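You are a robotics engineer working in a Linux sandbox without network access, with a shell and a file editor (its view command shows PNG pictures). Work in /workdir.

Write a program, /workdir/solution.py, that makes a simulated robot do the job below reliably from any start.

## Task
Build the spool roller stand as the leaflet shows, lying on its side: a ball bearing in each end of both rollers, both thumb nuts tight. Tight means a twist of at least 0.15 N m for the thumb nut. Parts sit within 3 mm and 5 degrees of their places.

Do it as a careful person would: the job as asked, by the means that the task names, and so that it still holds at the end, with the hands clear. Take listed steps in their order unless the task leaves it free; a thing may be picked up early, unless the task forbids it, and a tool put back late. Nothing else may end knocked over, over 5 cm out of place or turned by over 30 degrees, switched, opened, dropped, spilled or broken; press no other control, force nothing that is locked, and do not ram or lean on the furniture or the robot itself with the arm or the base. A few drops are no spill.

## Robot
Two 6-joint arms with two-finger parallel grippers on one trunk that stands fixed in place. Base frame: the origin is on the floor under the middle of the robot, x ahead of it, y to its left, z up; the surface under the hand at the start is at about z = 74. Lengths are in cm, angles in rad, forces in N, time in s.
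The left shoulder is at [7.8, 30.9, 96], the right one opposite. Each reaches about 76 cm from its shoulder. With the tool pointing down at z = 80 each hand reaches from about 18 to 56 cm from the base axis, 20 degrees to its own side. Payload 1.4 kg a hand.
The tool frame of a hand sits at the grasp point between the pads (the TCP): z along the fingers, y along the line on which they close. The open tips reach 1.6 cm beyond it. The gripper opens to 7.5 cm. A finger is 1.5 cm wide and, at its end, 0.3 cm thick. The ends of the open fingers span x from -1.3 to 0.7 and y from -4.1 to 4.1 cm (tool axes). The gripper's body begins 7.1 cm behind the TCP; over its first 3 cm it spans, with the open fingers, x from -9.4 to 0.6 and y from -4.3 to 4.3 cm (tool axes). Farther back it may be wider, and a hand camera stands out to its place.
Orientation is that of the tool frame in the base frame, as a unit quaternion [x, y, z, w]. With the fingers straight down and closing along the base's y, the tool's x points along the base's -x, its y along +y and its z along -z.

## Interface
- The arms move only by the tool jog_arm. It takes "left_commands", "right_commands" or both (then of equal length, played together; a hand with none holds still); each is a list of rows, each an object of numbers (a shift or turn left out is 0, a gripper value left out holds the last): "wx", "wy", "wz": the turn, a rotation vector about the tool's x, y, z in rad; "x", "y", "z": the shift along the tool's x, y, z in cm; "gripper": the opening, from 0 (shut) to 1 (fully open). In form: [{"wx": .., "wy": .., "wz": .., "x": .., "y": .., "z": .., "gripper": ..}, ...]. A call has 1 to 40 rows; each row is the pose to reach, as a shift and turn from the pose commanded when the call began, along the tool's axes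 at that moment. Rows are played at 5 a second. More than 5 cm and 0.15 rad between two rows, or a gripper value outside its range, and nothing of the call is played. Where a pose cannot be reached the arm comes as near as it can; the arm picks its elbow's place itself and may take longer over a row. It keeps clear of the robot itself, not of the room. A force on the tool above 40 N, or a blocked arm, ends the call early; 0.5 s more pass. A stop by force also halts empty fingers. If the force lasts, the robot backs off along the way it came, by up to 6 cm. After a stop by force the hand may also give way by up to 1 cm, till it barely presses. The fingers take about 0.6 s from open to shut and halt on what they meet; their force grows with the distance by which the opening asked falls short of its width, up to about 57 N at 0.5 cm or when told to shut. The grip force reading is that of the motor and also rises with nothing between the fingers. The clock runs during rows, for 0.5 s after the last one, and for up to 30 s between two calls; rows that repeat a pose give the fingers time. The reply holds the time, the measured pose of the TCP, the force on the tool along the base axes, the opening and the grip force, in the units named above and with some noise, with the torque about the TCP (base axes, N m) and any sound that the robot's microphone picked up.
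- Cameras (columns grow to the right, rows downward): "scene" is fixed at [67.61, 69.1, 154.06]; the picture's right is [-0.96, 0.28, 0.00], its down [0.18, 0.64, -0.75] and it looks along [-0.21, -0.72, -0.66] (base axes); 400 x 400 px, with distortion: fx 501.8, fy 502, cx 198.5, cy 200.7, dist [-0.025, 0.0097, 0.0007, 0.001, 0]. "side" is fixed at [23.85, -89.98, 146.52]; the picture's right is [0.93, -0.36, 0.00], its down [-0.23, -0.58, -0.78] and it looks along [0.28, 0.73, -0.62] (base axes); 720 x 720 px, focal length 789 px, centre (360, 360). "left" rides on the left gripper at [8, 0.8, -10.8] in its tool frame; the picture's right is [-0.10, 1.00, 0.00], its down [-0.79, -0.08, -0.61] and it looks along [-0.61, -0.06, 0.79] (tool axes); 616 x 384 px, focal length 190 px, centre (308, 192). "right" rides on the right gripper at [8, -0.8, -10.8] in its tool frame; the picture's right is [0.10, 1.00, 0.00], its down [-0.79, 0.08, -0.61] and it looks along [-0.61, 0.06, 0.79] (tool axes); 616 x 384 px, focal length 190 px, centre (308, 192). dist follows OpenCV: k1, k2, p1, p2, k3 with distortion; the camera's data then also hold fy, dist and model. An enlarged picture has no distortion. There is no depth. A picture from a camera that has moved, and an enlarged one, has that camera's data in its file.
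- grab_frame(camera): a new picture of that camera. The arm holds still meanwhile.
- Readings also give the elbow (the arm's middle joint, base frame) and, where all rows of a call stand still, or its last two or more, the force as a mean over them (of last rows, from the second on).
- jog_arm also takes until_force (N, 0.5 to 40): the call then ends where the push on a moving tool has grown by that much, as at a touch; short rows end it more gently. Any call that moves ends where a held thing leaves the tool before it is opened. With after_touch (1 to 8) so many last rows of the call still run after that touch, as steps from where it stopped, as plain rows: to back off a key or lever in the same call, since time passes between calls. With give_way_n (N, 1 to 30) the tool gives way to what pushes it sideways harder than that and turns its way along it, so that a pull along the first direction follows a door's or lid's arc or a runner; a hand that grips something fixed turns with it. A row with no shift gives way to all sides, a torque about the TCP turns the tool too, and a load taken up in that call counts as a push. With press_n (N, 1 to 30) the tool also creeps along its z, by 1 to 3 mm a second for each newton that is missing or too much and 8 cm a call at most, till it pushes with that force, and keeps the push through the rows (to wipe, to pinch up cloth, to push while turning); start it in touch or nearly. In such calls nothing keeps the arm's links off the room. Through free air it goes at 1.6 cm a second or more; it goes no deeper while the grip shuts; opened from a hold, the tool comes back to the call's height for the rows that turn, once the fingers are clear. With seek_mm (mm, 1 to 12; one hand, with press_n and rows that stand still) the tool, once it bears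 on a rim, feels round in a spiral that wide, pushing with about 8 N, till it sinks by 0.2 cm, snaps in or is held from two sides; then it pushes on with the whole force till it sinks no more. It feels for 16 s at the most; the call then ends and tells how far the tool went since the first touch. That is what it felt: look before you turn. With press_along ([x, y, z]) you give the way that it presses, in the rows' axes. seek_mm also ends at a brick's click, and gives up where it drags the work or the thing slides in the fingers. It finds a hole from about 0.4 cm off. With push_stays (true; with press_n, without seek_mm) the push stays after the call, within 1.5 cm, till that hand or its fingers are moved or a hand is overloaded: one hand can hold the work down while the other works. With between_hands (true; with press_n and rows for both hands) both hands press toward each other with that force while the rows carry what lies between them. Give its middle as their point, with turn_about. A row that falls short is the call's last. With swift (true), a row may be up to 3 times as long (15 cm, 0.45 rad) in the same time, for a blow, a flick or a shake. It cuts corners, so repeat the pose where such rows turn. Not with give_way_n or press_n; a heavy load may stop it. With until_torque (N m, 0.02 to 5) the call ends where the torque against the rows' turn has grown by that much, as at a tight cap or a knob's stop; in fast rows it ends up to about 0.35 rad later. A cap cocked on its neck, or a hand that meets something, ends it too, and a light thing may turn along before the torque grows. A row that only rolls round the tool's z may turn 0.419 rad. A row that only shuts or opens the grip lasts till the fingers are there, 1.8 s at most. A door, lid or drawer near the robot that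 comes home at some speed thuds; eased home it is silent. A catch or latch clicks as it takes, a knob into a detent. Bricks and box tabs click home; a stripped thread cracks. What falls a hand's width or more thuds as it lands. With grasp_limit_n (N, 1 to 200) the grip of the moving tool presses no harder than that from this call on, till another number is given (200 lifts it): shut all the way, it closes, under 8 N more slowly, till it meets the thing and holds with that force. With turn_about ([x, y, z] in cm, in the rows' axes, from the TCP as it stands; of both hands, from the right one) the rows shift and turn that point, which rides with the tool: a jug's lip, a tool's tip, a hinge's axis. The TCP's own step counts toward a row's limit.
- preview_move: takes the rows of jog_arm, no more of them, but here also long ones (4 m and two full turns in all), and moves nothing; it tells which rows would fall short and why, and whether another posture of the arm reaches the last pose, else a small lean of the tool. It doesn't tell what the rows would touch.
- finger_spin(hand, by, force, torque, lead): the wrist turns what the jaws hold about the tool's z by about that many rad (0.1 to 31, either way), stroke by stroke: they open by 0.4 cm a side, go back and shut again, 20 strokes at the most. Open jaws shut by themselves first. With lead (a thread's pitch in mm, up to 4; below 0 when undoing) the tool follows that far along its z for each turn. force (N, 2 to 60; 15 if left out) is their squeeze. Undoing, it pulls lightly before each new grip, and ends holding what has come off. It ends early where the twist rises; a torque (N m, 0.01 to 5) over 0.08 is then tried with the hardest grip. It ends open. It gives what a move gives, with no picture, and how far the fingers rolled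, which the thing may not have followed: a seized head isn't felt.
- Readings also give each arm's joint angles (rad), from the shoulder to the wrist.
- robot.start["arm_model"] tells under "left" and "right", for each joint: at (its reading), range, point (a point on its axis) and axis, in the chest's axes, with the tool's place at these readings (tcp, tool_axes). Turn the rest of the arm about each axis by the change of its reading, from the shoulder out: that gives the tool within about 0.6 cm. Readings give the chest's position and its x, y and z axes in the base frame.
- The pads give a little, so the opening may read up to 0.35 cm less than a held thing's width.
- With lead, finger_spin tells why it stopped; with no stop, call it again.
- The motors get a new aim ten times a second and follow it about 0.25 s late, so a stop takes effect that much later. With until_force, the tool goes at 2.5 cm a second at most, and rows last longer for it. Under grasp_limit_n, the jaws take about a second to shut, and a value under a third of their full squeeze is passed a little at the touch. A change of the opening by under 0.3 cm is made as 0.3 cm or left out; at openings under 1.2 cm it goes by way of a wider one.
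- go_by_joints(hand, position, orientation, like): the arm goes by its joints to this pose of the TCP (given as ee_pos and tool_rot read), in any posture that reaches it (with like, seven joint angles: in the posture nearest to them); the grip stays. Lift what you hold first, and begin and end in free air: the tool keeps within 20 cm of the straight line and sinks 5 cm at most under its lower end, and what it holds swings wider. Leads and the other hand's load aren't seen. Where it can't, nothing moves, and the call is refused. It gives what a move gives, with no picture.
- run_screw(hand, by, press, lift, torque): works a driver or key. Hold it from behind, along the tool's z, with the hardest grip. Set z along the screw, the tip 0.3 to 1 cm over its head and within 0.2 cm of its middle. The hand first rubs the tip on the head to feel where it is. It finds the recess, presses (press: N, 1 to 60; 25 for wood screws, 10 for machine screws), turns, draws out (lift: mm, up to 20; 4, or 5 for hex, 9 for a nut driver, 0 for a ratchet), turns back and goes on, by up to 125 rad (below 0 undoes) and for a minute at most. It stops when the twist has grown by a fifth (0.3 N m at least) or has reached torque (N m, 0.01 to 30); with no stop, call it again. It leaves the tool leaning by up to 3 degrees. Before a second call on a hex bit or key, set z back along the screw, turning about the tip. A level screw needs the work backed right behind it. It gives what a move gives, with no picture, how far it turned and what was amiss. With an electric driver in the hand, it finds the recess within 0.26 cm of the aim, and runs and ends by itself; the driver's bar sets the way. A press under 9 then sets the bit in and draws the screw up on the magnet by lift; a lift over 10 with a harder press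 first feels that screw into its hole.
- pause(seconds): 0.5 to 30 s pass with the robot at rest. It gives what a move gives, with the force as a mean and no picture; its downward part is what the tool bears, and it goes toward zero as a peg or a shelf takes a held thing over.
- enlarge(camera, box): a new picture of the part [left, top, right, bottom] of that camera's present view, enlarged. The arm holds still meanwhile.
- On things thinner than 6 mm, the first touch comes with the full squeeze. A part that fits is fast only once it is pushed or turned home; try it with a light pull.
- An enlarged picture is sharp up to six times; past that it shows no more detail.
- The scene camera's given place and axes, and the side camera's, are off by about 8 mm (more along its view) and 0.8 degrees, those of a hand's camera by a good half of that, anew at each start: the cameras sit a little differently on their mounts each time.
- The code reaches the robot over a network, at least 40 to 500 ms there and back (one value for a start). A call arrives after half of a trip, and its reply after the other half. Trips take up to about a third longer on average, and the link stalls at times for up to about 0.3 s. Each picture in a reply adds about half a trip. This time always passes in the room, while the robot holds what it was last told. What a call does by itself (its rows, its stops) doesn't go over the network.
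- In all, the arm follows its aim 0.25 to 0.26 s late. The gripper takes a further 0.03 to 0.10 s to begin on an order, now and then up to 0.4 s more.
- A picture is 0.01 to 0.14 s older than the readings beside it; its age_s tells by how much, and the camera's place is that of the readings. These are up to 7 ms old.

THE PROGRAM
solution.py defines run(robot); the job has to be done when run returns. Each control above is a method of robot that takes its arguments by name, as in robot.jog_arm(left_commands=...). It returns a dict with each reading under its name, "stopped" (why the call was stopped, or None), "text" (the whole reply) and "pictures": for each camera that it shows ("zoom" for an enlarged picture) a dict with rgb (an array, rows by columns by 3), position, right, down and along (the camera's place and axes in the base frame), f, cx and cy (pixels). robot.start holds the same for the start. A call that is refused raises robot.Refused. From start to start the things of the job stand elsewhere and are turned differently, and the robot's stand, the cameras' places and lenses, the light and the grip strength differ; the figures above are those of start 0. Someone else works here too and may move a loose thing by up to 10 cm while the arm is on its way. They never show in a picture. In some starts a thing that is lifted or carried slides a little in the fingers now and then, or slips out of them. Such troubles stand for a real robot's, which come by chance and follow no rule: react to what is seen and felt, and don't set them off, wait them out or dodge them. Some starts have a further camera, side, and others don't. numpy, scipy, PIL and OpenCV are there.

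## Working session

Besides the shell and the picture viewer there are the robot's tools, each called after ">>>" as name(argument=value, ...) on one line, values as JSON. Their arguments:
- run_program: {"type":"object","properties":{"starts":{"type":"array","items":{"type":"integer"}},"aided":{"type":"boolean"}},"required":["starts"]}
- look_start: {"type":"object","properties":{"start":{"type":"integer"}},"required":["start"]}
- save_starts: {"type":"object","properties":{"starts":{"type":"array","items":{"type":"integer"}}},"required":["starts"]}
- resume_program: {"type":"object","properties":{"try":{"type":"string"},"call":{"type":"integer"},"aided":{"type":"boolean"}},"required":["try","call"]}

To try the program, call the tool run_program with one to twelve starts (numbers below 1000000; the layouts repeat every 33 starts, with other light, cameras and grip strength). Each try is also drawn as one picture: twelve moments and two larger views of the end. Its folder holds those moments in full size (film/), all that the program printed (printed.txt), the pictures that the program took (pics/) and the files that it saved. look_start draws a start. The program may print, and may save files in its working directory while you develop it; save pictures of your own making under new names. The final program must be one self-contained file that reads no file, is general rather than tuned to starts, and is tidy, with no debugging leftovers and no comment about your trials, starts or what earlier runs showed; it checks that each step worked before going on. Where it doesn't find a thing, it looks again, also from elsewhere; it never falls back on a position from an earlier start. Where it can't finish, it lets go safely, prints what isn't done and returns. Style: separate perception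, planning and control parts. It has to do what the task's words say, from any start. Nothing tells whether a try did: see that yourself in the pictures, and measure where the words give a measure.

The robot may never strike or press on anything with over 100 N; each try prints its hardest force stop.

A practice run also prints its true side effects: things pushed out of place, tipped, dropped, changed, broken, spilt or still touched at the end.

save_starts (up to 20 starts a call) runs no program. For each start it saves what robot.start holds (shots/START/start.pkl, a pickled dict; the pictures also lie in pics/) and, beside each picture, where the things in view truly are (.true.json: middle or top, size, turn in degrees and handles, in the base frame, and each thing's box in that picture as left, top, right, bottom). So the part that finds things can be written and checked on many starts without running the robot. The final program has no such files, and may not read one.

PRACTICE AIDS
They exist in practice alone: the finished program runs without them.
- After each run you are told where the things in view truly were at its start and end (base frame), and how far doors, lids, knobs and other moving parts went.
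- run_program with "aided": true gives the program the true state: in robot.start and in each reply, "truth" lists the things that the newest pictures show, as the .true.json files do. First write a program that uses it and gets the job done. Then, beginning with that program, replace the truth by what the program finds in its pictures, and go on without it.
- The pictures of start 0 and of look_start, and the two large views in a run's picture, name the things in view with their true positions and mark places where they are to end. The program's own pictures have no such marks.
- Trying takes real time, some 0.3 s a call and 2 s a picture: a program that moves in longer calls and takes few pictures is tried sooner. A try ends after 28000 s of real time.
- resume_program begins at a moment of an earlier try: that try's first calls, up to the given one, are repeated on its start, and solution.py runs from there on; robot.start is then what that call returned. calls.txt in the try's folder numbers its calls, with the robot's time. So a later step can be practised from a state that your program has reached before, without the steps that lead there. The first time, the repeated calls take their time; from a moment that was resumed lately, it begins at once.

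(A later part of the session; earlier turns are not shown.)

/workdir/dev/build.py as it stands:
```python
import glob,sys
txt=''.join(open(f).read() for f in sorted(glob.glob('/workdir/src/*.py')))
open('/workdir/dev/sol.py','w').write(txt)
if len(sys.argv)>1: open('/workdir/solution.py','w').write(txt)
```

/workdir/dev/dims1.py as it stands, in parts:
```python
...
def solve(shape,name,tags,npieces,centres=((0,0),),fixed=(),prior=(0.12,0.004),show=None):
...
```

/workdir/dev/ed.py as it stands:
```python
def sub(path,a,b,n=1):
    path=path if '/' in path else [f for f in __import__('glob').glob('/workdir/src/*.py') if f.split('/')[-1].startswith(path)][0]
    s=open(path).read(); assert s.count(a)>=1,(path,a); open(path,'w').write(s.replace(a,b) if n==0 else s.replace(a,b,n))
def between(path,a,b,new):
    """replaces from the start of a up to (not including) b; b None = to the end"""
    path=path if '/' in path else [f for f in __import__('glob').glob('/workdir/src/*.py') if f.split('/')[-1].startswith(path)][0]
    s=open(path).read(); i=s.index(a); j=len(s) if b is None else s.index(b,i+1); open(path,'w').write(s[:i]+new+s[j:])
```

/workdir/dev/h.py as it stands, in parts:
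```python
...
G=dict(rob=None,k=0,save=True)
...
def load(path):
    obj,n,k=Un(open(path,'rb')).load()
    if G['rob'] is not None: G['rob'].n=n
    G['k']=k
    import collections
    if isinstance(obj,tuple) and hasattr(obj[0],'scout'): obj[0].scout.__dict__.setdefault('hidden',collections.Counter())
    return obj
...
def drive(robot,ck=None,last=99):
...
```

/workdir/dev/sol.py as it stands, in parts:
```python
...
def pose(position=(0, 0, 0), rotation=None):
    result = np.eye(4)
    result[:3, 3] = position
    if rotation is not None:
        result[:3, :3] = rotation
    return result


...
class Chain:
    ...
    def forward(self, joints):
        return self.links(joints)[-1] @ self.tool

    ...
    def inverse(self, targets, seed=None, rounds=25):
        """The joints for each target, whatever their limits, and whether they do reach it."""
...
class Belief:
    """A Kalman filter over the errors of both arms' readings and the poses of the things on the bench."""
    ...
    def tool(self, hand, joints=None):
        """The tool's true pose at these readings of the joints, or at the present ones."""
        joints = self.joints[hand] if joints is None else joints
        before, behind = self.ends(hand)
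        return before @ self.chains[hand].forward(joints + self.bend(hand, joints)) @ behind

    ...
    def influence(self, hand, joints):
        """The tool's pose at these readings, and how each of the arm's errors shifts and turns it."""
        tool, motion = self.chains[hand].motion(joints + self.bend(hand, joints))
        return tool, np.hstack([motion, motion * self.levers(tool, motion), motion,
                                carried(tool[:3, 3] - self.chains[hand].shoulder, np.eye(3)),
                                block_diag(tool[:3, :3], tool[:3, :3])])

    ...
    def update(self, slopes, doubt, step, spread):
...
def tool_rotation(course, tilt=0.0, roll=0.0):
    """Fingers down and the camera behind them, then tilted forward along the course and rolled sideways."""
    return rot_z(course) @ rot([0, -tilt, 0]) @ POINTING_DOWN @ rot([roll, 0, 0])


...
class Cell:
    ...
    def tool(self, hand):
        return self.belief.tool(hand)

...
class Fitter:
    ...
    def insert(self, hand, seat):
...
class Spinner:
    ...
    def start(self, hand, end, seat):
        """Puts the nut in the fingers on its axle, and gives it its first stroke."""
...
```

```bash
cd /workdir/dev; cat > t_prior2.py <<'EOF'
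import sol as S, numpy as np, pickle, glob
np.set_printoptions(precision=2,suppress=True,linewidth=200)
st=pickle.load(open(sorted(glob.glob('/workdir/shots/*/start.pkl'))[0],'rb'))
b=S.Belief(st)
for name in [(28,43,99),(30,30,99),(30,20,80),(40,20,80),(40,16,93),(40,31,80),(45,10,80),(50,30,80),(46,40,93),(40,-5,85)]:
    h='left'; q=b.chains[h].inverse(S.pose(name,S.tool_rotation(0)))[0]
    J=b.influence(h,q)[1]; P=b.covariance[:30,:30]
    s=np.sqrt(np.diag(J@P@J.T)); 
    old=np.array([[0.03, 0.03, 0.03, 0.045, 0.045, 0.055],[0.0, 0.02, 0.02, 0.03, 0.03, 0.03],[0.003, 0.003, 0.003, 0.004, 0.004, 0.004],[0.7, 0.7, 0.7, 0.012, 0.014, 0.002],[0.15, 0.15, 0.15, 0.008, 0.008, 0.008]]).ravel()
    so=np.sqrt(np.diag(J@np.diag(old**2)@J.T))
    print(name,s[:3],s[3:]/S.DEG,'old',so[:3],so[3:]/S.DEG)
print(np.sqrt(np.diag(b.covariance))[:30].reshape(5,6)*100)
rows=pickle.load(open('/tmp/errs.pkl','rb'))
out=[]
for stn,err,ch,cov in rows:
    for k,h in enumerate(S.HANDS):
        e=err[h].ravel(); P=b.covariance[30*k:30*k+30,30*k:30*k+30]+1e-10*np.eye(30)
        out.append((e@np.linalg.solve(P,e),(e**2/(old**2+1e-10)).sum(),stn,h))
out.sort(reverse=True,key=lambda r:r[1]); print([(round(a),round(c),s,h) for a,c,s,h in out[:12]]); print(np.mean([r[0] for r in out]),np.mean([r[1] for r in out]))
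out.sort(reverse=True,key=lambda r:r[0]); print([(round(a),round(c),s,h) for a,c,s,h in out[:12]])
EOF
python3 t_prior2.py
```

```text
(28, 43, 99) [0.92 0.97 0.5 ] [2.86 3.08 3.82] old [1.49 1.35 1.33] [2.96 3.64 3.63]
(30, 30, 99) [0.74 0.7  0.46] [2.73 3.17 3.82] old [1.52 1.29 1.29] [2.72 3.82 3.63]
(30, 20, 80) [0.75 0.73 0.42] [2.77 3.12 3.82] old [1.86 1.4  1.24] [2.85 3.7  3.63]
(40, 20, 80) [0.73 0.7  0.43] [2.75 3.15 3.82] old [1.84 1.54 1.59] [2.8  3.82 3.63]
(40, 16, 93) [0.72 0.72 0.44] [2.77 3.14 3.82] old [1.56 1.53 1.68] [2.88 3.79 3.63]
(40, 31, 80) [0.76 0.72 0.43] [2.74 3.17 3.82] old [1.87 1.49 1.53] [2.72 3.87 3.63]
(45, 10, 80) [0.78 0.8  0.58] [2.8  3.13 3.82] old [1.77 1.7  1.96] [2.97 3.78 3.63]
(50, 30, 80) [0.74 0.81 0.6 ] [2.73 3.2  3.82] old [1.75 1.71 1.98] [2.72 3.97 3.63]
(46, 40, 93) [0.82 0.86 0.57] [2.78 3.17 3.82] old [1.5  1.63 1.86] [2.79 3.9  3.63]
(40, -5, 85) [1.06 0.93 0.75] [2.95 3.02 3.82] old [1.68 1.65 2.19] [3.35 3.49 3.63]
[[  2.54   2.46   2.62   4.83   4.56   5.95]
 [  0.     1.76   1.96   3.     3.     3.  ]
 [  0.3    0.3    0.3    0.4    0.4    0.4 ]
 [133.25 103.03  77.82   1.18   1.35   0.2 ]
 [ 14.98  14.96  14.93   0.8    0.8    0.8 ]]
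[(45, 67, 412, 'left'), (35, 49, 384, 'left'), (36, 47, 417, 'left'), (34, 46, 153, 'left'), (28, 42, 21, 'left'), (19, 38, 0, 'left'), (17, 37, 330, 'left'), (16, 35, 132, 'left'), (15, 25, 214, 'left'), (15, 20, 215, 'right'), (15, 19, 380, 'right'), (11, 17, 31, 'left')]
8.468142355173217 9.571644568023101
[(45, 67, 412, 'left'), (36, 47, 417, 'left'), (35, 49, 384, 'left'), (34, 46, 153, 'left'), (28, 42, 21, 'left'), (19, 38, 0, 'left'), (17, 37, 330, 'left'), (16, 15, 385, 'right'), (16, 14, 215, 'left'), (16, 35, 132, 'left'), (15, 8, 415, 'right'), (15, 19, 380, 'right')]
```

```bash
cd /workdir/dev; cat >> t_prior2.py <<'EOF'
for stn,err,ch,cov in rows:
    if stn in (412,417,384,0,214,31):
        b.chains=ch; b.errors=err
        print(stn,(err['left'][:2]*1000).round().tolist(),err['left'][3,:3],err['left'][3,3:]*1000,err['left'][4,:3],err['left'][4,3:]*1000)
        for h in S.HANDS:
          print('  ',h,[tuple((b.tool(h,q)[:3,3]-ch[h].forward(q)[:3,3]).round(1)) for q in [ch[h].home]+[ch[h].inverse(S.pose(np.array(p)*[1,S.SIDES[h],1],S.tool_rotation(0)))[0] for p in [(32,30,92),(44,16,82),(45,40,80)]]].__repr__().replace('np.float64',''),ch[h].tool[:3,3])
EOF
python3 t_prior2.py | tail -18
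```

```text
417 [[-49.0, -6.0, -20.0, -61.0, -64.0, -132.0], [0.0, 11.0, 24.0, 23.0, 9.0, -0.0]] [-3.54  0.8  -0.37] [  5.19 -17.76   0.22] [ 0.1   0.15 -0.03] [-2.59  5.12  0.86]
   left [((-2.9), (2.7), (-0.2)), ((-2.0), (1.8), (-0.1)), ((-1.6), (2.1), (-0.0)), ((-2.2), (2.9), (-0.0))] [22.34 50.3  99.62]
   right [((0.6), (1.3), (0.1)), ((0.2), (1.3), (0.1)), ((-0.2), (1.7), (-0.0)), ((0.5), (2.0), (0.1))] [ 28.79 -41.57  99.53]
412 [[-27.0, 74.0, -27.0, -102.0, -12.0, 7.0], [0.0, -33.0, 19.0, -80.0, 8.0, 0.0]] [-3.28  0.15  1.08] [ 3.44 -4.39  0.12] [ 0.03 -0.15 -0.38] [5.23 6.67 1.72]
   left [((-0.0), (-0.8), (0.2)), ((-0.3), (0.6), (0.2)), ((-0.3), (0.2), (0.0)), ((-0.9), (1.6), (0.0))] [28.3  17.57 99.73]
   right [((-0.4), (0.1), (0.1)), ((-0.8), (0.5), (0.3)), ((-0.8), (0.2), (0.1)), ((-1.0), (0.8), (0.0))] [ 25.57  -9.44 102.15]
384 [[-63.0, -5.0, -20.0, -56.0, -67.0, -137.0], [0.0, 16.0, 12.0, 17.0, 13.0, -0.0]] [-3.71  0.43 -0.38] [  5.78 -17.76   0.28] [ 0.04  0.04 -0.13] [-2.15  3.7   2.37]
   left [((-2.0), (0.9), (0.1)), ((-2.0), (1.7), (0.1)), ((-1.5), (2.1), (0.0)), ((-2.4), (3.0), (0.0))] [28.6 17.6 99.7]
   right [((0.8), (1.3), (0.3)), ((0.5), (1.2), (0.2)), ((0.1), (1.6), (0.2)), ((1.0), (1.9), (0.4))] [ 28.75 -41.5   99.54]
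214 [[-13.0, 5.0, 3.0, -89.0, -24.0, 17.0], [0.0, 6.0, 0.0, -48.0, 9.0, -0.0]] [-2.15  0.22  0.19] [ -1.87 -11.65   0.06] [-0.01  0.14 -0.1 ] [-18.28  -1.79  -2.12]
   left [((-0.3), (-0.6), (0.1)), ((-0.1), (0.3), (0.0)), ((-0.2), (-0.2), (0.0)), ((-0.2), (0.8), (-0.0))] [28.34 17.42 99.74]
   right [((0.5), (0.4), (0.2)), ((0.4), (0.0), (0.2)), ((0.4), (-0.2), (0.1)), ((0.3), (0.3), (0.1))] [ 27.56 -43.37 101.74]
31 [[-15.0, 1.0, -1.0, -56.0, -11.0, -49.0], [0.0, 10.0, 10.0, 22.0, 3.0, 0.0]] [-2.12  0.54  0.13] [ -4.36 -16.69   0.07] [ 0.11  0.02 -0.02] [-0.78  3.97  0.83]
   left [((-1.1), (0.7), (0.0)), ((-1.1), (1.0), (-0.0)), ((-1.0), (0.8), (-0.0)), ((-1.3), (1.3), (-0.1))] [32.74 22.4  99.68]
   right [((-0.4), (0.4), (0.5)), ((-0.3), (0.5), (0.4)), ((-0.4), (0.6), (0.2)), ((-0.3), (0.3), (0.4))] [ 28.89 -41.69  99.63]
0 [[1.0, -8.0, 16.0, 87.0, 61.0, -13.0], [0.0, 12.0, -21.0, -25.0, -7.0, 0.0]] [ 2.96 -1.57 -0.41] [  1.53 -10.26  -0.01] [-0.01  0.06  0.19] [ 4.51  7.51 -0.49]
   left [((0.6), (-1.5), (0.3)), ((0.9), (-0.5), (0.2)), ((1.4), (0.1), (0.1)), ((0.8), (-1.0), (0.2))] [27.8  43.07 99.26]
   right [((1.6), (-0.4), (0.1)), ((1.9), (-1.0), (0.1)), ((1.6), (-0.6), (0.0)), ((1.9), (-1.1), (-0.0))] [ 29.25 -16.27  99.73]
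```

```bash
cd /workdir; python3 - <<'EOF'
import sys; sys.path.insert(0,'/workdir/dev')
from ed import sub
sub('d_','[[0.03, 0.03, 0.03, 0.06, 0.05, 0.06],  ','[[0.03, 0.03, 0.03, 0.06, 0.05, 0.07],  ')
EOF
python3 dev/build.py; cat > solution.py <<'EOF'
import sys; sys.path.insert(0,'/workdir/dev')
import h as H
def run(robot):
    H.G.update(save='bad',dump='bad')
    H.drive(robot,last=2)
EOF
```

```text
(no output)
```

>>> run_program(starts=[412,417,414,330,424,425,426,427,428,429], aided=true)

```text
start 412: the program ran to its end; ended at 218 s after 107 calls; force stops 0; side effects: none; picture: runs/047_start412/film.png
truly, at the start (base frame, cm): axle plate middle [44.4, -0.8, 79.0], turned -132.0 degrees; ball bearing middle [31.7, 33.8, 75.9], turned -87.0 degrees; flanged roller middle [36.8, 11.3, 77.7], turned 147.0 degrees; ball bearing middle [32.2, 23.4, 75.9], turned -87.0 degrees; ball bearing middle [31.9, 28.6, 75.9], turned -87.0 degrees; flanged roller middle [49.5, 38.9, 77.7], turned -7.0 degrees; ball bearing middle [32.4, 18.2, 75.9], turned -87.0 degrees; cross brace middle [38.9, -33.5, 79.0], turned -85.0 degrees; side plate middle [52.8, -19.1, 75.6], turned -119.0 degrees; thumb nut middle [40.9, -18.8, 74.7], turned -174.0 degrees; thumb nut middle [34.0, -3.5, 74.7], turned 30.0 degrees; peg board middle [32.0, 26.0, 75.1], turned -87.0 degrees; brace holder middle [38.9, -33.5, 74.6], turned -85.0 degrees; plate rest middle [52.8, -19.1, 74.6], turned -119.0 degrees
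truly, at the end (base frame, cm): axle plate middle [43.0, -3.0, 79.0], turned -105.0 degrees; ball bearing middle [31.7, 33.8, 75.9], turned -87.0 degrees; flanged roller middle [36.8, 11.3, 77.7], turned 147.0 degrees; ball bearing middle [32.3, 23.4, 75.9], turned -87.0 degrees; ball bearing middle [32.0, 28.6, 75.9], turned -87.0 degrees; flanged roller middle [49.5, 38.9, 77.7], turned -7.0 degrees; ball bearing middle [41.7, -8.0, 75.3], turned -80.0 degrees; cross brace middle [38.9, -33.5, 79.0], turned -85.0 degrees; side plate middle [52.8, -19.1, 75.6], turned -119.0 degrees; thumb nut middle [40.9, -18.8, 74.7], turned -174.0 degrees; thumb nut middle [34.0, -3.5, 74.7], turned 30.0 degrees; brace holder middle [38.9, -33.5, 74.6], turned -85.0 degrees; peg board middle [32.1, 26.0, 75.1], turned -87.0 degrees
 stand bearing [-0.15  0.07  0.54  0.08  0.12 -0.  ]
== checkpoint end call 107 t=218.0 cpu=34
DONE

start 417: the program ran to its end; ended at 216 s after 98 calls; force stops 0; side effects: none; picture: runs/047_start417/film.png
truly, at the start (base frame, cm): axle plate middle [60.9, 16.1, 79.0], turned -33.0 degrees; ball bearing middle [47.9, 49.1, 75.9], turned -60.0 degrees; flanged roller middle [41.0, 11.2, 77.7], turned -141.0 degrees; ball bearing middle [53.2, 40.1, 75.9], turned -60.0 degrees; ball bearing middle [50.6, 44.6, 75.9], turned -60.0 degrees; flanged roller middle [37.9, 54.4, 77.7], turned 162.0 degrees; ball bearing middle [55.8, 35.7, 75.9], turned -60.0 degrees; cross brace middle [40.9, -11.1, 79.0], turned -86.0 degrees; side plate middle [67.0, -12.7, 75.6], turned -89.0 degrees; thumb nut middle [52.8, -3.6, 74.7], turned -65.0 degrees; thumb nut middle [52.0, -27.8, 74.7], turned -97.0 degrees; peg board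 middle [51.9, 42.4, 75.1], turned -60.0 degrees; brace holder middle [40.9, -11.1, 74.6], turned -86.0 degrees
truly, at the end (base frame, cm): axle plate middle [45.7, 0.4, 79.0], turned -109.0 degrees; ball bearing middle [47.9, 49.1, 75.9], turned -59.0 degrees; flanged roller middle [41.0, 11.2, 77.7], turned -141.0 degrees; ball bearing middle [53.2, 40.2, 75.9], turned -59.0 degrees; ball bearing middle [50.6, 44.7, 75.9], turned -59.0 degrees; flanged roller middle [37.9, 54.4, 77.7], turned 162.0 degrees; ball bearing middle [44.0, -4.5, 75.3], turned -106.0 degrees; cross brace middle [40.9, -11.1, 79.0], turned -86.0 degrees; side plate middle [67.0, -12.7, 75.6], turned -89.0 degrees; thumb nut middle [52.8, -3.6, 74.7], turned -65.0 degrees; thumb nut middle [52.0, -27.8, 74.7], turned -97.0 degrees; peg board middle [51.9, 42.4, 75.1], turned -59.0 degrees
n stand bearing [ 0.24  0.12  0.61 -0.5   0.84  0.  ]
== checkpoint end call 98 t=215.7 cpu=30
DONE

start 414: the program ran to its end; ended at 592 s after 244 calls; force stops 0; side effects: none; picture: runs/047_start414/film.png
truly, at the start (base frame, cm): axle plate middle [52.9, -5.2, 79.0], turned 168.0 degrees; ball bearing middle [49.3, 18.8, 75.9], turned -95.0 degrees; flanged roller middle [34.5, 8.8, 77.7], turned 81.0 degrees; ball bearing middle [48.4, 8.5, 75.9], turned -95.0 degrees; ball bearing middle [48.8, 13.6, 75.9], turned -95.0 degrees; flanged roller middle [50.4, 33.4, 77.7], turned -148.0 degrees; ball bearing middle [48.0, 3.3, 75.9], turned -95.0 degrees; cross brace middle [59.0, -34.8, 79.0], turned -50.0 degrees; side plate middle [45.8, -23.5, 75.6], turned -111.0 degrees; thumb nut middle [41.4, -7.2, 74.7], turned -81.0 degrees; thumb nut middle [34.2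, -17.0, 74.7], turned 93.0 degrees; peg board middle [48.6, 11.0, 75.1], turned -95.0 degrees; plate rest middle [45.8, -23.5, 74.6], turned -111.0 degrees; brace holder middle [59.0, -34.8, 74.6], turned -50.0 degrees
truly, at the end (base frame, cm): axle plate middle [34.7, -4.8, 79.0], turned -95.0 degrees; ball bearing middle [35.2, 0.3, 75.3], turned -171.0 degrees; flanged roller middle [34.5, 8.8, 77.7], turned 81.0 degrees; ball bearing middle [48.5, 8.5, 75.9], turned -96.0 degrees; ball bearing middle [49.0, 13.6, 75.9], turned -96.0 degrees; flanged roller middle [50.4, 33.4, 77.7], turned -148.0 degrees; ball bearing middle [48.0, 3.3, 75.9], turned -96.0 degrees; cross brace middle [59.0, -34.8, 79.0], turned -50.0 degrees; side plate middle [45.8, -23.5, 75.6], turned -111.0 degrees; thumb nut middle [41.4, -7.2, 74.7], turned -81.0 degrees; thumb nut middle [34.2, -17.0, 74.7], turned 93.0 degrees; plate rest middle [45.8, -23.5, 74.6], turned -111.0 degrees; brace holder middle [59.0, -34.8, 74.6], turned -50.0 degrees
 stand bearing [-0.29 -0.07  0.26  0.6  -0.51  0.  ]
== checkpoint end call 244 t=591.2 cpu=39
DONE

start 330: the program ran to its end; ended at 205 s after 88 calls; force stops 0; side effects: none; picture: runs/047_start330/film.png
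truly, at the start (base frame, cm): axle plate middle [65.6, 0.0, 79.0], turned -108.0 degrees; ball bearing middle [43.6, 20.1, 75.9], turned -89.0 degrees; flanged roller middle [54.1, 12.5, 77.7], turned -86.0 degrees; ball bearing middle [43.8, 9.7, 75.9], turned -89.0 degrees; ball bearing middle [43.7, 14.9, 75.9], turned -89.0 degrees; flanged roller middle [57.4, 19.4, 77.7], turned 95.0 degrees; ball bearing middle [43.9, 4.5, 75.9], turned -89.0 degrees; cross brace middle [37.6, -35.3, 79.0], turned -110.0 degrees; side plate middle [53.7, -29.2, 75.6], turned -95.0 degrees; thumb nut middle [33.9, -12.6, 74.7], turned 112.0 degrees; thumb nut middle [60.2, -56.3, 74.7], turned -28.0 degrees; brace holder middle [37.6, -35.3, 74.6], turned -110.0 degrees; plate rest middle [53.7, -29.2, 74.6], turned -95.0 degrees; peg board middle [43.7, 12.3, 75.1], turned -89.0 degrees
truly, at the end (base frame, cm): axle plate middle [35.5, 0.9, 79.0], turned -91.0 degrees; ball bearing middle [35.4, -4.4, 75.3], turned -121.0 degrees; flanged roller middle [54.1, 12.5, 77.7], turned -86.0 degrees; ball bearing middle [43.9, 9.7, 75.9], turned -89.0 degrees; ball bearing middle [43.8, 14.9, 75.9], turned -89.0 degrees; flanged roller middle [57.4, 19.4, 77.7], turned 95.0 degrees; ball bearing middle [43.9, 4.5, 75.9], turned -89.0 degrees; cross brace middle [37.6, -35.3, 79.0], turned -110.0 degrees; side plate middle [53.7, -29.2, 75.6], turned -95.0 degrees; thumb nut middle [33.9, -12.6, 74.7], turned 112.0 degrees; thumb nut middle [60.2, -56.3, 74.7], turned -28.0 degrees; brace holder middle [37.6, -35.3, 74.6], turned -110.0 degrees; plate rest middle [53.7, -29.2, 74.6], turned -95.0 degrees
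n stand bearing [-0.1   0.41  1.17 -0.34  0.14 -0.  ]
== checkpoint end call 88 t=205.3 cpu=29
DONE

start 424: the program ran to its end; ended at 213 s after 93 calls; force stops 0; side effects: none; picture: runs/047_start424/film.png
truly, at the start (base frame, cm): axle plate middle [50.4, -14.8, 79.0], turned -165.0 degrees; ball bearing middle [39.8, 35.8, 75.9], turned -84.0 degrees; flanged roller middle [45.0, 11.5, 77.7], turned 68.0 degrees; ball bearing middle [41.0, 25.5, 75.9], turned -84.0 degrees; ball bearing middle [40.4, 30.7, 75.9], turned -84.0 degrees; flanged roller middle [50.0, 38.8, 77.7], turned -122.0 degrees; ball bearing middle [41.6, 20.3, 75.9], turned -84.0 degrees; cross brace middle [56.2, -32.5, 79.0], turned -87.0 degrees; side plate middle [63.0, -16.0, 75.6], turned -90.0 degrees; thumb nut middle [67.8, -27.7, 74.7], turned 26.0 degrees; thumb nut middle [56.0, 14.4, 74.7], turned 10.0 degrees; peg board middle [40.7, 28.1, 75.1], turned -84.0 degrees; brace holder middle [56.2, -32.5, 74.6], turned -87.0 degrees
truly, at the end (base frame, cm): axle plate middle [39.7, -3.0, 79.0], turned -90.0 degrees; ball bearing middle [39.9, 35.8, 75.9], turned -83.0 degrees; flanged roller middle [45.0, 11.5, 77.7], turned 68.0 degrees; ball bearing middle [39.7, -8.2, 75.3], turned -134.0 degrees; ball bearing middle [40.5, 30.6, 75.9], turned -83.0 degrees; flanged roller middle [50.0, 38.8, 77.7], turned -122.0 degrees; ball bearing middle [41.9, 20.3, 75.9], turned -83.0 degrees; cross brace middle [56.2, -32.5, 79.0], turned -87.0 degrees; side plate middle [63.0, -16.0, 75.6], turned -90.0 degrees; thumb nut middle [67.8, -27.7, 74.7], turned 26.0 degrees; thumb nut middle [56.0, 14.4, 74.7], turned 10.0 degrees; peg board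 middle [40.9, 28.1, 75.1], turned -83.0 degrees; brace holder middle [56.2, -32.5, 74.6], turned -87.0 degrees
n stand bearing [ 0.03  0.14  0.94 -0.12 -0.08  0.  ]
== checkpoint end call 93 t=212.9 cpu=28
DONE

start 425: the program ran to its end; ended at 216 s after 94 calls; force stops 0; side effects: none; picture: runs/047_start425/film.png
truly, at the start (base frame, cm): axle plate middle [39.9, 5.6, 79.0], turned -66.0 degrees; ball bearing middle [38.6, 39.9, 75.9], turned -96.0 degrees; flanged roller middle [49.8, 15.4, 77.7], turned -59.0 degrees; ball bearing middle [37.5, 29.6, 75.9], turned -96.0 degrees; ball bearing middle [38.1, 34.8, 75.9], turned -96.0 degrees; flanged roller middle [31.1, 47.2, 77.7], turned -115.0 degrees; ball bearing middle [37.0, 24.4, 75.9], turned -96.0 degrees; cross brace middle [50.1, -34.0, 79.0], turned -111.0 degrees; side plate middle [57.4, -15.9, 75.6], turned -120.0 degrees; thumb nut middle [28.5, 14.0, 74.7], turned 52.0 degrees; thumb nut middle [32.4, -15.0, 74.7], turned -83.0 degrees; peg board middle [37.8, 32.2, 75.1], turned -96.0 degrees; plate rest middle [57.4, -15.9, 74.6], turned -120.0 degrees; leaflet middle [72.4, 17.8, 87.3], turned -71.0 degrees; brace holder middle [50.1, -34.0, 74.6], turned -111.0 degrees
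truly, at the end (base frame, cm): axle plate middle [38.2, -0.6, 79.0], turned -91.0 degrees; ball bearing middle [38.7, 39.9, 75.9], turned -96.0 degrees; flanged roller middle [49.8, 15.4, 77.7], turned -59.0 degrees; ball bearing middle [37.6, 29.6, 75.9], turned -96.0 degrees; ball bearing middle [38.1, -5.8, 75.3], turned -137.0 degrees; flanged roller middle [31.1, 47.2, 77.7], turned -115.0 degrees; ball bearing middle [37.0, 24.4, 75.9], turned -96.0 degrees; cross brace middle [50.1, -34.0, 79.0], turned -111.0 degrees; side plate middle [57.4, -15.9, 75.6], turned -120.0 degrees; thumb nut middle [28.5, 14.0, 74.7], turned 52.0 degrees; thumb nut middle [32.4, -15.0, 74.7], turned -83.0 degrees; peg board middle [37.8, 32.2, 75.1], turned -96.0 degrees; brace holder middle [50.1, -34.0, 74.6], turned -111.0 degrees
n stand bearing [-0.11  0.24  0.51 -0.14  0.1  -0.  ]
== checkpoint end call 94 t=216.1 cpu=29
DONE

start 426: the program ran to its end; ended at 199 s after 92 calls; force stops 0; side effects: none; picture: runs/047_start426/film.png
truly, at the start (base frame, cm): axle plate middle [44.5, -4.5, 79.0], turned -5.0 degrees; ball bearing middle [28.2, 20.1, 75.9], turned -83.0 degrees; flanged roller middle [47.2, 8.7, 77.7], turned -28.0 degrees; ball bearing middle [29.4, 9.7, 75.9], turned -83.0 degrees; ball bearing middle [28.8, 14.9, 75.9], turned -83.0 degrees; flanged roller middle [46.2, 37.8, 77.7], turned 64.0 degrees; ball bearing middle [30.0, 4.6, 75.9], turned -83.0 degrees; cross brace middle [35.9, -27.2, 79.0], turned -52.0 degrees; side plate middle [46.7, -19.4, 75.6], turned -74.0 degrees; thumb nut middle [33.0, -39.9, 74.7], turned -121.0 degrees; thumb nut middle [26.2, -11.1, 74.7], turned 54.0 degrees; brace holder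 middle [35.9, -27.2, 74.6], turned -52.0 degrees; plate rest middle [46.7, -19.4, 74.6], turned -74.0 degrees; peg board middle [29.1, 12.3, 75.1], turned -83.0 degrees
truly, at the end (base frame, cm): axle plate middle [37.9, -3.5, 79.0], turned 76.0 degrees; ball bearing middle [28.2, 20.1, 75.9], turned -83.0 degrees; flanged roller middle [47.2, 8.7, 77.7], turned -28.0 degrees; ball bearing middle [39.2, 1.6, 75.3], turned -116.0 degrees; ball bearing middle [28.8, 14.9, 75.9], turned -83.0 degrees; flanged roller middle [46.2, 37.8, 77.7], turned 64.0 degrees; ball bearing middle [30.0, 4.6, 75.9], turned -83.0 degrees; cross brace middle [35.9, -27.2, 79.0], turned -52.0 degrees; side plate middle [46.7, -19.4, 75.6], turned -74.0 degrees; thumb nut middle [33.0, -39.9, 74.7], turned -121.0 degrees; thumb nut middle [26.2, -11.1, 74.7], turned 54.0 degrees; brace holder middle [35.9, -27.2, 74.6], turned -52.0 degrees; plate rest middle [46.7, -19.4, 74.6], turned -74.0 degrees; peg board middle [29.1, 12.3, 75.1], turned -83.0 degrees
n stand bearing [-0.02 -0.18  0.79  0.11 -0.32 -0.  ]
== checkpoint end call 92 t=198.5 cpu=30
DONE

start 427: the program ran to its end; ended at 434 s after 167 calls; force stops 0; side effects: none; picture: runs/047_start427/film.png
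truly, at the start (base frame, cm): axle plate middle [56.6, 8.5, 79.0], turned 10.0 degrees; ball bearing middle [42.0, 41.6, 75.9], turned -89.0 degrees; flanged roller middle [56.0, 20.5, 77.7], turned 178.0 degrees; ball bearing middle [42.2, 31.2, 75.9], turned -89.0 degrees; ball bearing middle [42.1, 36.4, 75.9], turned -89.0 degrees; flanged roller middle [49.9, 46.2, 77.7], turned 44.0 degrees; ball bearing middle [42.3, 26.0, 75.9], turned -89.0 degrees; cross brace middle [41.9, -28.4, 79.0], turned -126.0 degrees; side plate middle [64.8, -13.5, 75.6], turned -62.0 degrees; thumb nut middle [58.1, -34.2, 74.7], turned 172.0 degrees; thumb nut middle [49.4, -9.8, 74.7], turned -69.0 degrees; peg board middle [42.2, 33.8, 75.1], turned -89.0 degrees; brace holder middle [41.9, -28.4, 74.6], turned -126.0 degrees
truly, at the end (base frame, cm): axle plate middle [40.0, -0.9, 79.0], turned 90.0 degrees; ball bearing middle [42.0, 41.6, 75.9], turned -88.0 degrees; flanged roller middle [56.0, 20.5, 77.7], turned 178.0 degrees; ball bearing middle [42.3, 31.2, 75.9], turned -88.0 degrees; ball bearing middle [42.2, 36.4, 75.9], turned -88.0 degrees; flanged roller middle [49.9, 46.2, 77.7], turned 44.0 degrees; ball bearing middle [39.9, -6.1, 75.3], turned -106.0 degrees; cross brace middle [41.9, -28.4, 79.0], turned -126.0 degrees; side plate middle [64.8, -13.5, 75.6], turned -62.0 degrees; thumb nut middle [58.1, -34.2, 74.7], turned 172.0 degrees; thumb nut middle [49.4, -9.8, 74.7], turned -69.0 degrees; peg board middle [42.2, 33.8, 75.1], turned -88.0 degrees; brace holder middle [41.9, -28.4, 74.6], turned -126.0 degrees
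-41.   2.  23.  18.] [  7.  14. -20.  -2.  13.   9.]
== checkpoint end call 167 t=433.9 cpu=89
DONE

start 428: the program ran to its end; ended at 221 s after 92 calls; force stops 0; side effects: none; picture: runs/047_start428/film.png
truly, at the start (base frame, cm): axle plate middle [50.7, 15.9, 79.0], turned -158.0 degrees; ball bearing middle [38.3, 26.8, 75.9], turned -90.0 degrees; flanged roller middle [36.1, 3.6, 77.7], turned -43.0 degrees; ball bearing middle [38.3, 16.4, 75.9], turned -90.0 degrees; ball bearing middle [38.3, 21.6, 75.9], turned -90.0 degrees; flanged roller middle [28.5, 26.7, 77.7], turned 64.0 degrees; ball bearing middle [38.2, 11.2, 75.9], turned -90.0 degrees; cross brace middle [39.5, -36.6, 79.0], turned -79.0 degrees; side plate middle [51.8, -18.3, 75.6], turned -96.0 degrees; thumb nut middle [44.0, -23.6, 74.7], turned -62.0 degrees; thumb nut middle [41.5, -16.3, 74.7], turned -85.0 degrees; peg board middle [38.3, 19.0, 75.1], turned -90.0 degrees; brace holder middle [39.5, -36.6, 74.6], turned -79.0 degrees; plate rest middle [51.8, -18.3, 74.6], turned -96.0 degrees
truly, at the end (base frame, cm): axle plate middle [44.9, -1.0, 79.0], turned -98.0 degrees; ball bearing middle [38.3, 26.8, 75.9], turned -90.0 degrees; flanged roller middle [36.1, 3.6, 77.7], turned -43.0 degrees; ball bearing middle [38.3, 16.4, 75.9], turned -90.0 degrees; ball bearing middle [38.3, 21.6, 75.9], turned -90.0 degrees; flanged roller middle [28.5, 26.7, 77.7], turned 64.0 degrees; ball bearing middle [44.1, -6.1, 75.3], turned -75.0 degrees; cross brace middle [39.5, -36.6, 79.0], turned -79.0 degrees; side plate middle [51.8, -18.3, 75.6], turned -96.0 degrees; thumb nut middle [44.0, -23.6, 74.7], turned -62.0 degrees; thumb nut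 middle [41.5, -16.3, 74.7], turned -85.0 degrees; brace holder middle [39.5, -36.6, 74.6], turned -79.0 degrees; peg board middle [38.3, 19.0, 75.1], turned -90.0 degrees; plate rest middle [51.8, -18.3, 74.6], turned -96.0 degrees
n stand bearing [-0.05  0.25  0.66 -0.53  0.16 -0.  ]
== checkpoint end call 92 t=220.7 cpu=28
DONE

start 429: the program ran to its end; ended at 252 s after 100 calls; force stops 0; side effects: none; picture: runs/047_start429/film.png
truly, at the start (base frame, cm): axle plate middle [65.6, 0.0, 79.0], turned -108.0 degrees; ball bearing middle [43.6, 20.1, 75.9], turned -89.0 degrees; flanged roller middle [54.1, 12.5, 77.7], turned -86.0 degrees; ball bearing middle [43.8, 9.7, 75.9], turned -89.0 degrees; ball bearing middle [43.7, 14.9, 75.9], turned -89.0 degrees; flanged roller middle [57.5, 19.4, 77.7], turned 95.0 degrees; ball bearing middle [43.9, 4.5, 75.9], turned -89.0 degrees; cross brace middle [37.6, -35.3, 79.0], turned -110.0 degrees; side plate middle [53.7, -29.2, 75.6], turned -95.0 degrees; thumb nut middle [33.9, -12.6, 74.7], turned 112.0 degrees; thumb nut middle [60.2, -56.3, 74.7], turned -28.0 degrees; brace holder middle [37.6, -35.3, 74.6], turned -110.0 degrees; plate rest middle [53.7, -29.2, 74.6], turned -95.0 degrees; peg board middle [43.7, 12.3, 75.1], turned -89.0 degrees
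truly, at the end (base frame, cm): axle plate middle [35.7, 1.4, 79.0], turned -90.0 degrees; ball bearing middle [35.7, -3.8, 75.3], turned -119.0 degrees; flanged roller middle [54.1, 12.5, 77.7], turned -86.0 degrees; ball bearing middle [43.9, 9.6, 75.9], turned -90.0 degrees; ball bearing middle [43.9, 14.8, 75.9], turned -90.0 degrees; flanged roller middle [57.5, 19.4, 77.7], turned 95.0 degrees; ball bearing middle [43.9, 4.4, 75.9], turned -90.0 degrees; cross brace middle [37.6, -35.3, 79.0], turned -110.0 degrees; side plate middle [53.7, -29.2, 75.6], turned -95.0 degrees; thumb nut middle [33.9, -12.6, 74.7], turned 112.0 degrees; thumb nut middle [60.2, -56.3, 74.7], turned -28.0 degrees; brace holder middle [37.6, -35.3, 74.6], turned -110.0 degrees; plate rest middle [53.7, -29.2, 74.6], turned -95.0 degrees
 stand bearing [ 0.15  0.01  0.94 -0.2  -0.01  0.  ]
== checkpoint end call 100 t=251.8 cpu=28
DONE
```

```bash
cd /workdir; for s in 412 417 414 330 424 425 426 427 428 429; do echo "== $s"; grep -E "TROUBLE|RECOVER|search|forget|STOPPED|REAIM|TAMP|ODD|^left|^right" runs/047_start$s/log.txt | cut -c1-220; done
```

```text
== 412
left [[-10.0, 5.0, -1.0, -70.0, -43.0, 16.0], [0.0, 14.0, 1.0, 6.0, -1.0, 0.0], [0.0, -1.0, -1.0, -2.0, -1.0, -0.0]] [[-1.78, 1.19, -0.06], [-0.15, 0.08, -0.01]] [[-11.0, -23.0, 0.0], [-31.0, 0.0, -1.0]]
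right [[4.0, 5.0, 9.0, 18.0, 13.0, -46.0], [0.0, 5.0, 3.0, 5.0, 0.0, 0.0], [0.0, -1.0, 0.0, 0.0, -0.0, 1.0]] [[0.97, 1.0, 0.41], [0.11, -0.06, -0.02]] [[-4.0, -7.0, 0.0], [-5.0, 3.0, 0.0]]
== 417
left [[-42.0, -47.0, -10.0, -52.0, -74.0, -103.0], [0.0, 23.0, 54.0, 84.0, 2.0, -0.0], [1.0, 0.0, 0.0, -1.0, -0.0, -1.0]] [[-2.48, 0.18, -1.16], [0.11, 0.24, -0.13]] [[8.0, -25.0, 0.0], [-6.0, -8.0, -2.0]]
right [[66.0, -3.0, 14.0, -2.0, 27.0, -25.0], [0.0, 12.0, 6.0, 3.0, 0.0, 0.0], [1.0, -1.0, 0.0, 2.0, 0.0, 0.0]] [[1.99, -0.71, 0.4], [-0.02, -0.03, 0.0]] [[-1.0, -12.0, 0.0], [-1.0, 3.0, 0.0]]
== 414
left [[12.0, 6.0, 20.0, 23.0, 23.0, -10.0], [0.0, 11.0, -1.0, -5.0, -2.0, -0.0], [0.0, -0.0, 0.0, 0.0, 0.0, -0.0]] [[1.45, -0.31, 0.37], [0.06, 0.01, 0.01]] [[-1.0, -14.0, -0.0], [2.0, 1.0, 0.0]]
right [[-12.0, 1.0, 19.0, 28.0, -23.0, 20.0], [0.0, 6.0, -3.0, -17.0, 0.0, 0.0], [0.0, -1.0, 0.0, 1.0, 2.0, -0.0]] [[1.17, -0.79, 0.33], [0.01, 0.01, 0.0]] [[-4.0, -8.0, -0.0], [2.0, -5.0, 0.0]]
  TROUBLE [88] Slipped the bearing does not show in the fingers < locate_load measure level_reached insert place fit
  RECOVER [88] False
  TROUBLE [110] Slipped the bearing does not show in the fingers < locate_load measure level_reached insert place fit
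  RECOVER [110] False
  TROUBLE [147] Slipped the bearing does not show in the fingers < locate_load measure level_reached insert place fit
  RECOVER [147] True
  TROUBLE [188] Slipped the bearing does not show in the fingers < locate_load measure level_reached insert place fit
  RECOVER [188] False
  TROUBLE [216] Slipped the bearing does not show in the fingers < locate_load measure level_reached insert place fit
  RECOVER [216] False
== 330
left [[-2.0, 11.0, 54.0, 53.0, 64.0, -14.0], [0.0, -9.0, -42.0, -81.0, -4.0, 0.0], [-0.0, 0.0, -0.0, -0.0, 0.0, -0.0]] [[3.27, -1.56, 0.53], [0.03, -0.04, 0.15]] [[-0.0, -3.0, 0.0], [4.0, 8.0, 1.0]]
right [[6.0, 6.0, 16.0, -68.0, -6.0, 0.0], [0.0, 9.0, -7.0, -16.0, -0.0, 0.0], [-1.0, -1.0, 0.0, 1.0, -1.0, 1.0]] [[0.94, -1.3, 0.58], [0.08, 0.06, 0.03]] [[4.0, -15.0, 0.0], [2.0, 1.0, -1.0]]
== 424
left [[-1.0, 2.0, 12.0, 10.0, 2.0, -0.0], [0.0, 13.0, 6.0, 4.0, 0.0, -0.0], [0.0, -0.0, 0.0, 0.0, 0.0, -0.0]] [[0.13, 0.29, 0.14], [0.06, -0.05, -0.03]] [[-1.0, -17.0, 0.0], [-4.0, -0.0, 1.0]]
right [[10.0, 1.0, 5.0, 73.0, 34.0, -53.0], [0.0, 7.0, 8.0, 7.0, -1.0, -0.0], [-0.0, 0.0, -0.0, -1.0, 1.0, -0.0]] [[1.32, 0.44, -0.32], [0.14, -0.03, 0.01]] [[-4.0, -15.0, 0.0], [1.0, 2.0, -0.0]]
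== 425
left [[-17.0, 8.0, -3.0, 32.0, -22.0, 67.0], [0.0, 4.0, -1.0, -2.0, 2.0, -0.0], [-0.0, -0.0, -0.0, 0.0, 0.0, 0.0]] [[0.4, 0.75, 0.15], [0.04, -0.05, -0.04]] [[2.0, 0.0, 0.0], [-0.0, 2.0, -0.0]]
right [[2.0, -11.0, 11.0, 31.0, -16.0, 5.0], [0.0, 9.0, 7.0, 10.0, -0.0, 0.0], [-1.0, -1.0, 1.0, 1.0, 2.0, 2.0]] [[1.37, 0.13, 0.03], [-0.0, 0.04, -0.01]] [[5.0, -4.0, 0.0], [3.0, 3.0, -0.0]]
  search [36] bearing 0 [45.  0. 74.]
== 426
left [[6.0, 11.0, -1.0, 26.0, -27.0, -4.0], [0.0, 4.0, 0.0, 0.0, -0.0, 0.0], [0.0, 0.0, 0.0, -0.0, 0.0, 0.0]] [[0.32, 0.55, 0.15], [0.05, 0.0, 0.0]] [[-3.0, -6.0, -0.0], [-2.0, -1.0, 0.0]]
right [[-4.0, 10.0, -0.0, 39.0, 23.0, -23.0], [0.0, 10.0, -1.0, -4.0, -2.0, -0.0], [-0.0, -1.0, -0.0, 2.0, 1.0, 2.0]] [[-0.17, 0.23, 0.24], [0.14, -0.03, 0.01]] [[-1.0, -10.0, -0.0], [1.0, -1.0, 0.0]]
== 427
left [[-20.0, -6.0, -9.0, -46.0, -18.0, -48.0], [0.0, 12.0, 17.0, 29.0, 1.0, 0.0], [0.0, -0.0, 0.0, 0.0, 0.0, 0.0]] [[-2.19, 0.36, 0.03], [0.1, -0.01, -0.04]] [[-5.0, -15.0, 0.0], [-5.0, -0.0, 1.0]]
right [[4.0, -4.0, -5.0, -13.0, -21.0, 42.0], [0.0, 7.0, 0.0, 2.0, -0.0, -0.0], [0.0, -1.0, 0.0, 1.0, -0.0, -0.0]] [[-0.68, -0.28, 0.13], [0.02, -0.02, 0.0]] [[-5.0, -6.0, 0.0], [5.0, 1.0, 1.0]]
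   [49] jog_arm STOPPED: stopped in row 11 (left hand): the held thing left the tool; the commanded pose is now the measured one
  TROUBLE [49] Trouble the axle plate has left the fingers < check_load send follow arrive travel come_down
  RECOVER [49] False
  search [54] axle plate 0 [53.56  7.73 86.31]
  ODD 83 axle plate [45.96  3.12 75.1 ] ('LYING_STAND', array([43.15, -1.17, 76.67]), 1) 50s
   REAIM [0.22 0.39 0.34]
== 428
left [[-0.0, -32.0, 12.0, 4.0, 23.0, -82.0], [0.0, 7.0, 6.0, 10.0, -0.0, -0.0], [0.0, -0.0, -0.0, 0.0, -0.0, -0.0]] [[0.11, -0.92, -0.14], [-0.01, 0.12, 0.02]] [[5.0, 7.0, 0.0], [2.0, 8.0, -0.0]]
right [[-6.0, 44.0, -2.0, 34.0, -58.0, 24.0], [0.0, 9.0, 7.0, 2.0, 4.0, 0.0], [1.0, -0.0, 0.0, 2.0, 5.0, 3.0]] [[1.68, -1.56, 0.15], [-0.06, -0.01, -0.01]] [[-1.0, -55.0, -0.0], [-1.0, 3.0, 0.0]]
== 429
left [[3.0, 9.0, 53.0, 51.0, 62.0, -14.0], [0.0, -8.0, -36.0, -67.0, -5.0, 0.0], [-0.0, 0.0, -0.0, -0.0, 0.0, -0.0]] [[3.32, -1.55, 0.44], [-0.0, -0.0, 0.14]] [[2.0, -5.0, -0.0], [7.0, 7.0, 0.0]]
right [[12.0, 17.0, 11.0, -67.0, -2.0, 3.0], [0.0, 5.0, -5.0, -8.0, -0.0, 0.0], [-1.0, -0.0, 1.0, 0.0, -1.0, 2.0]] [[1.02, -1.51, 0.61], [0.04, 0.02, 0.02]] [[5.0, -19.0, 0.0], [-2.0, 3.0, -0.0]]
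```

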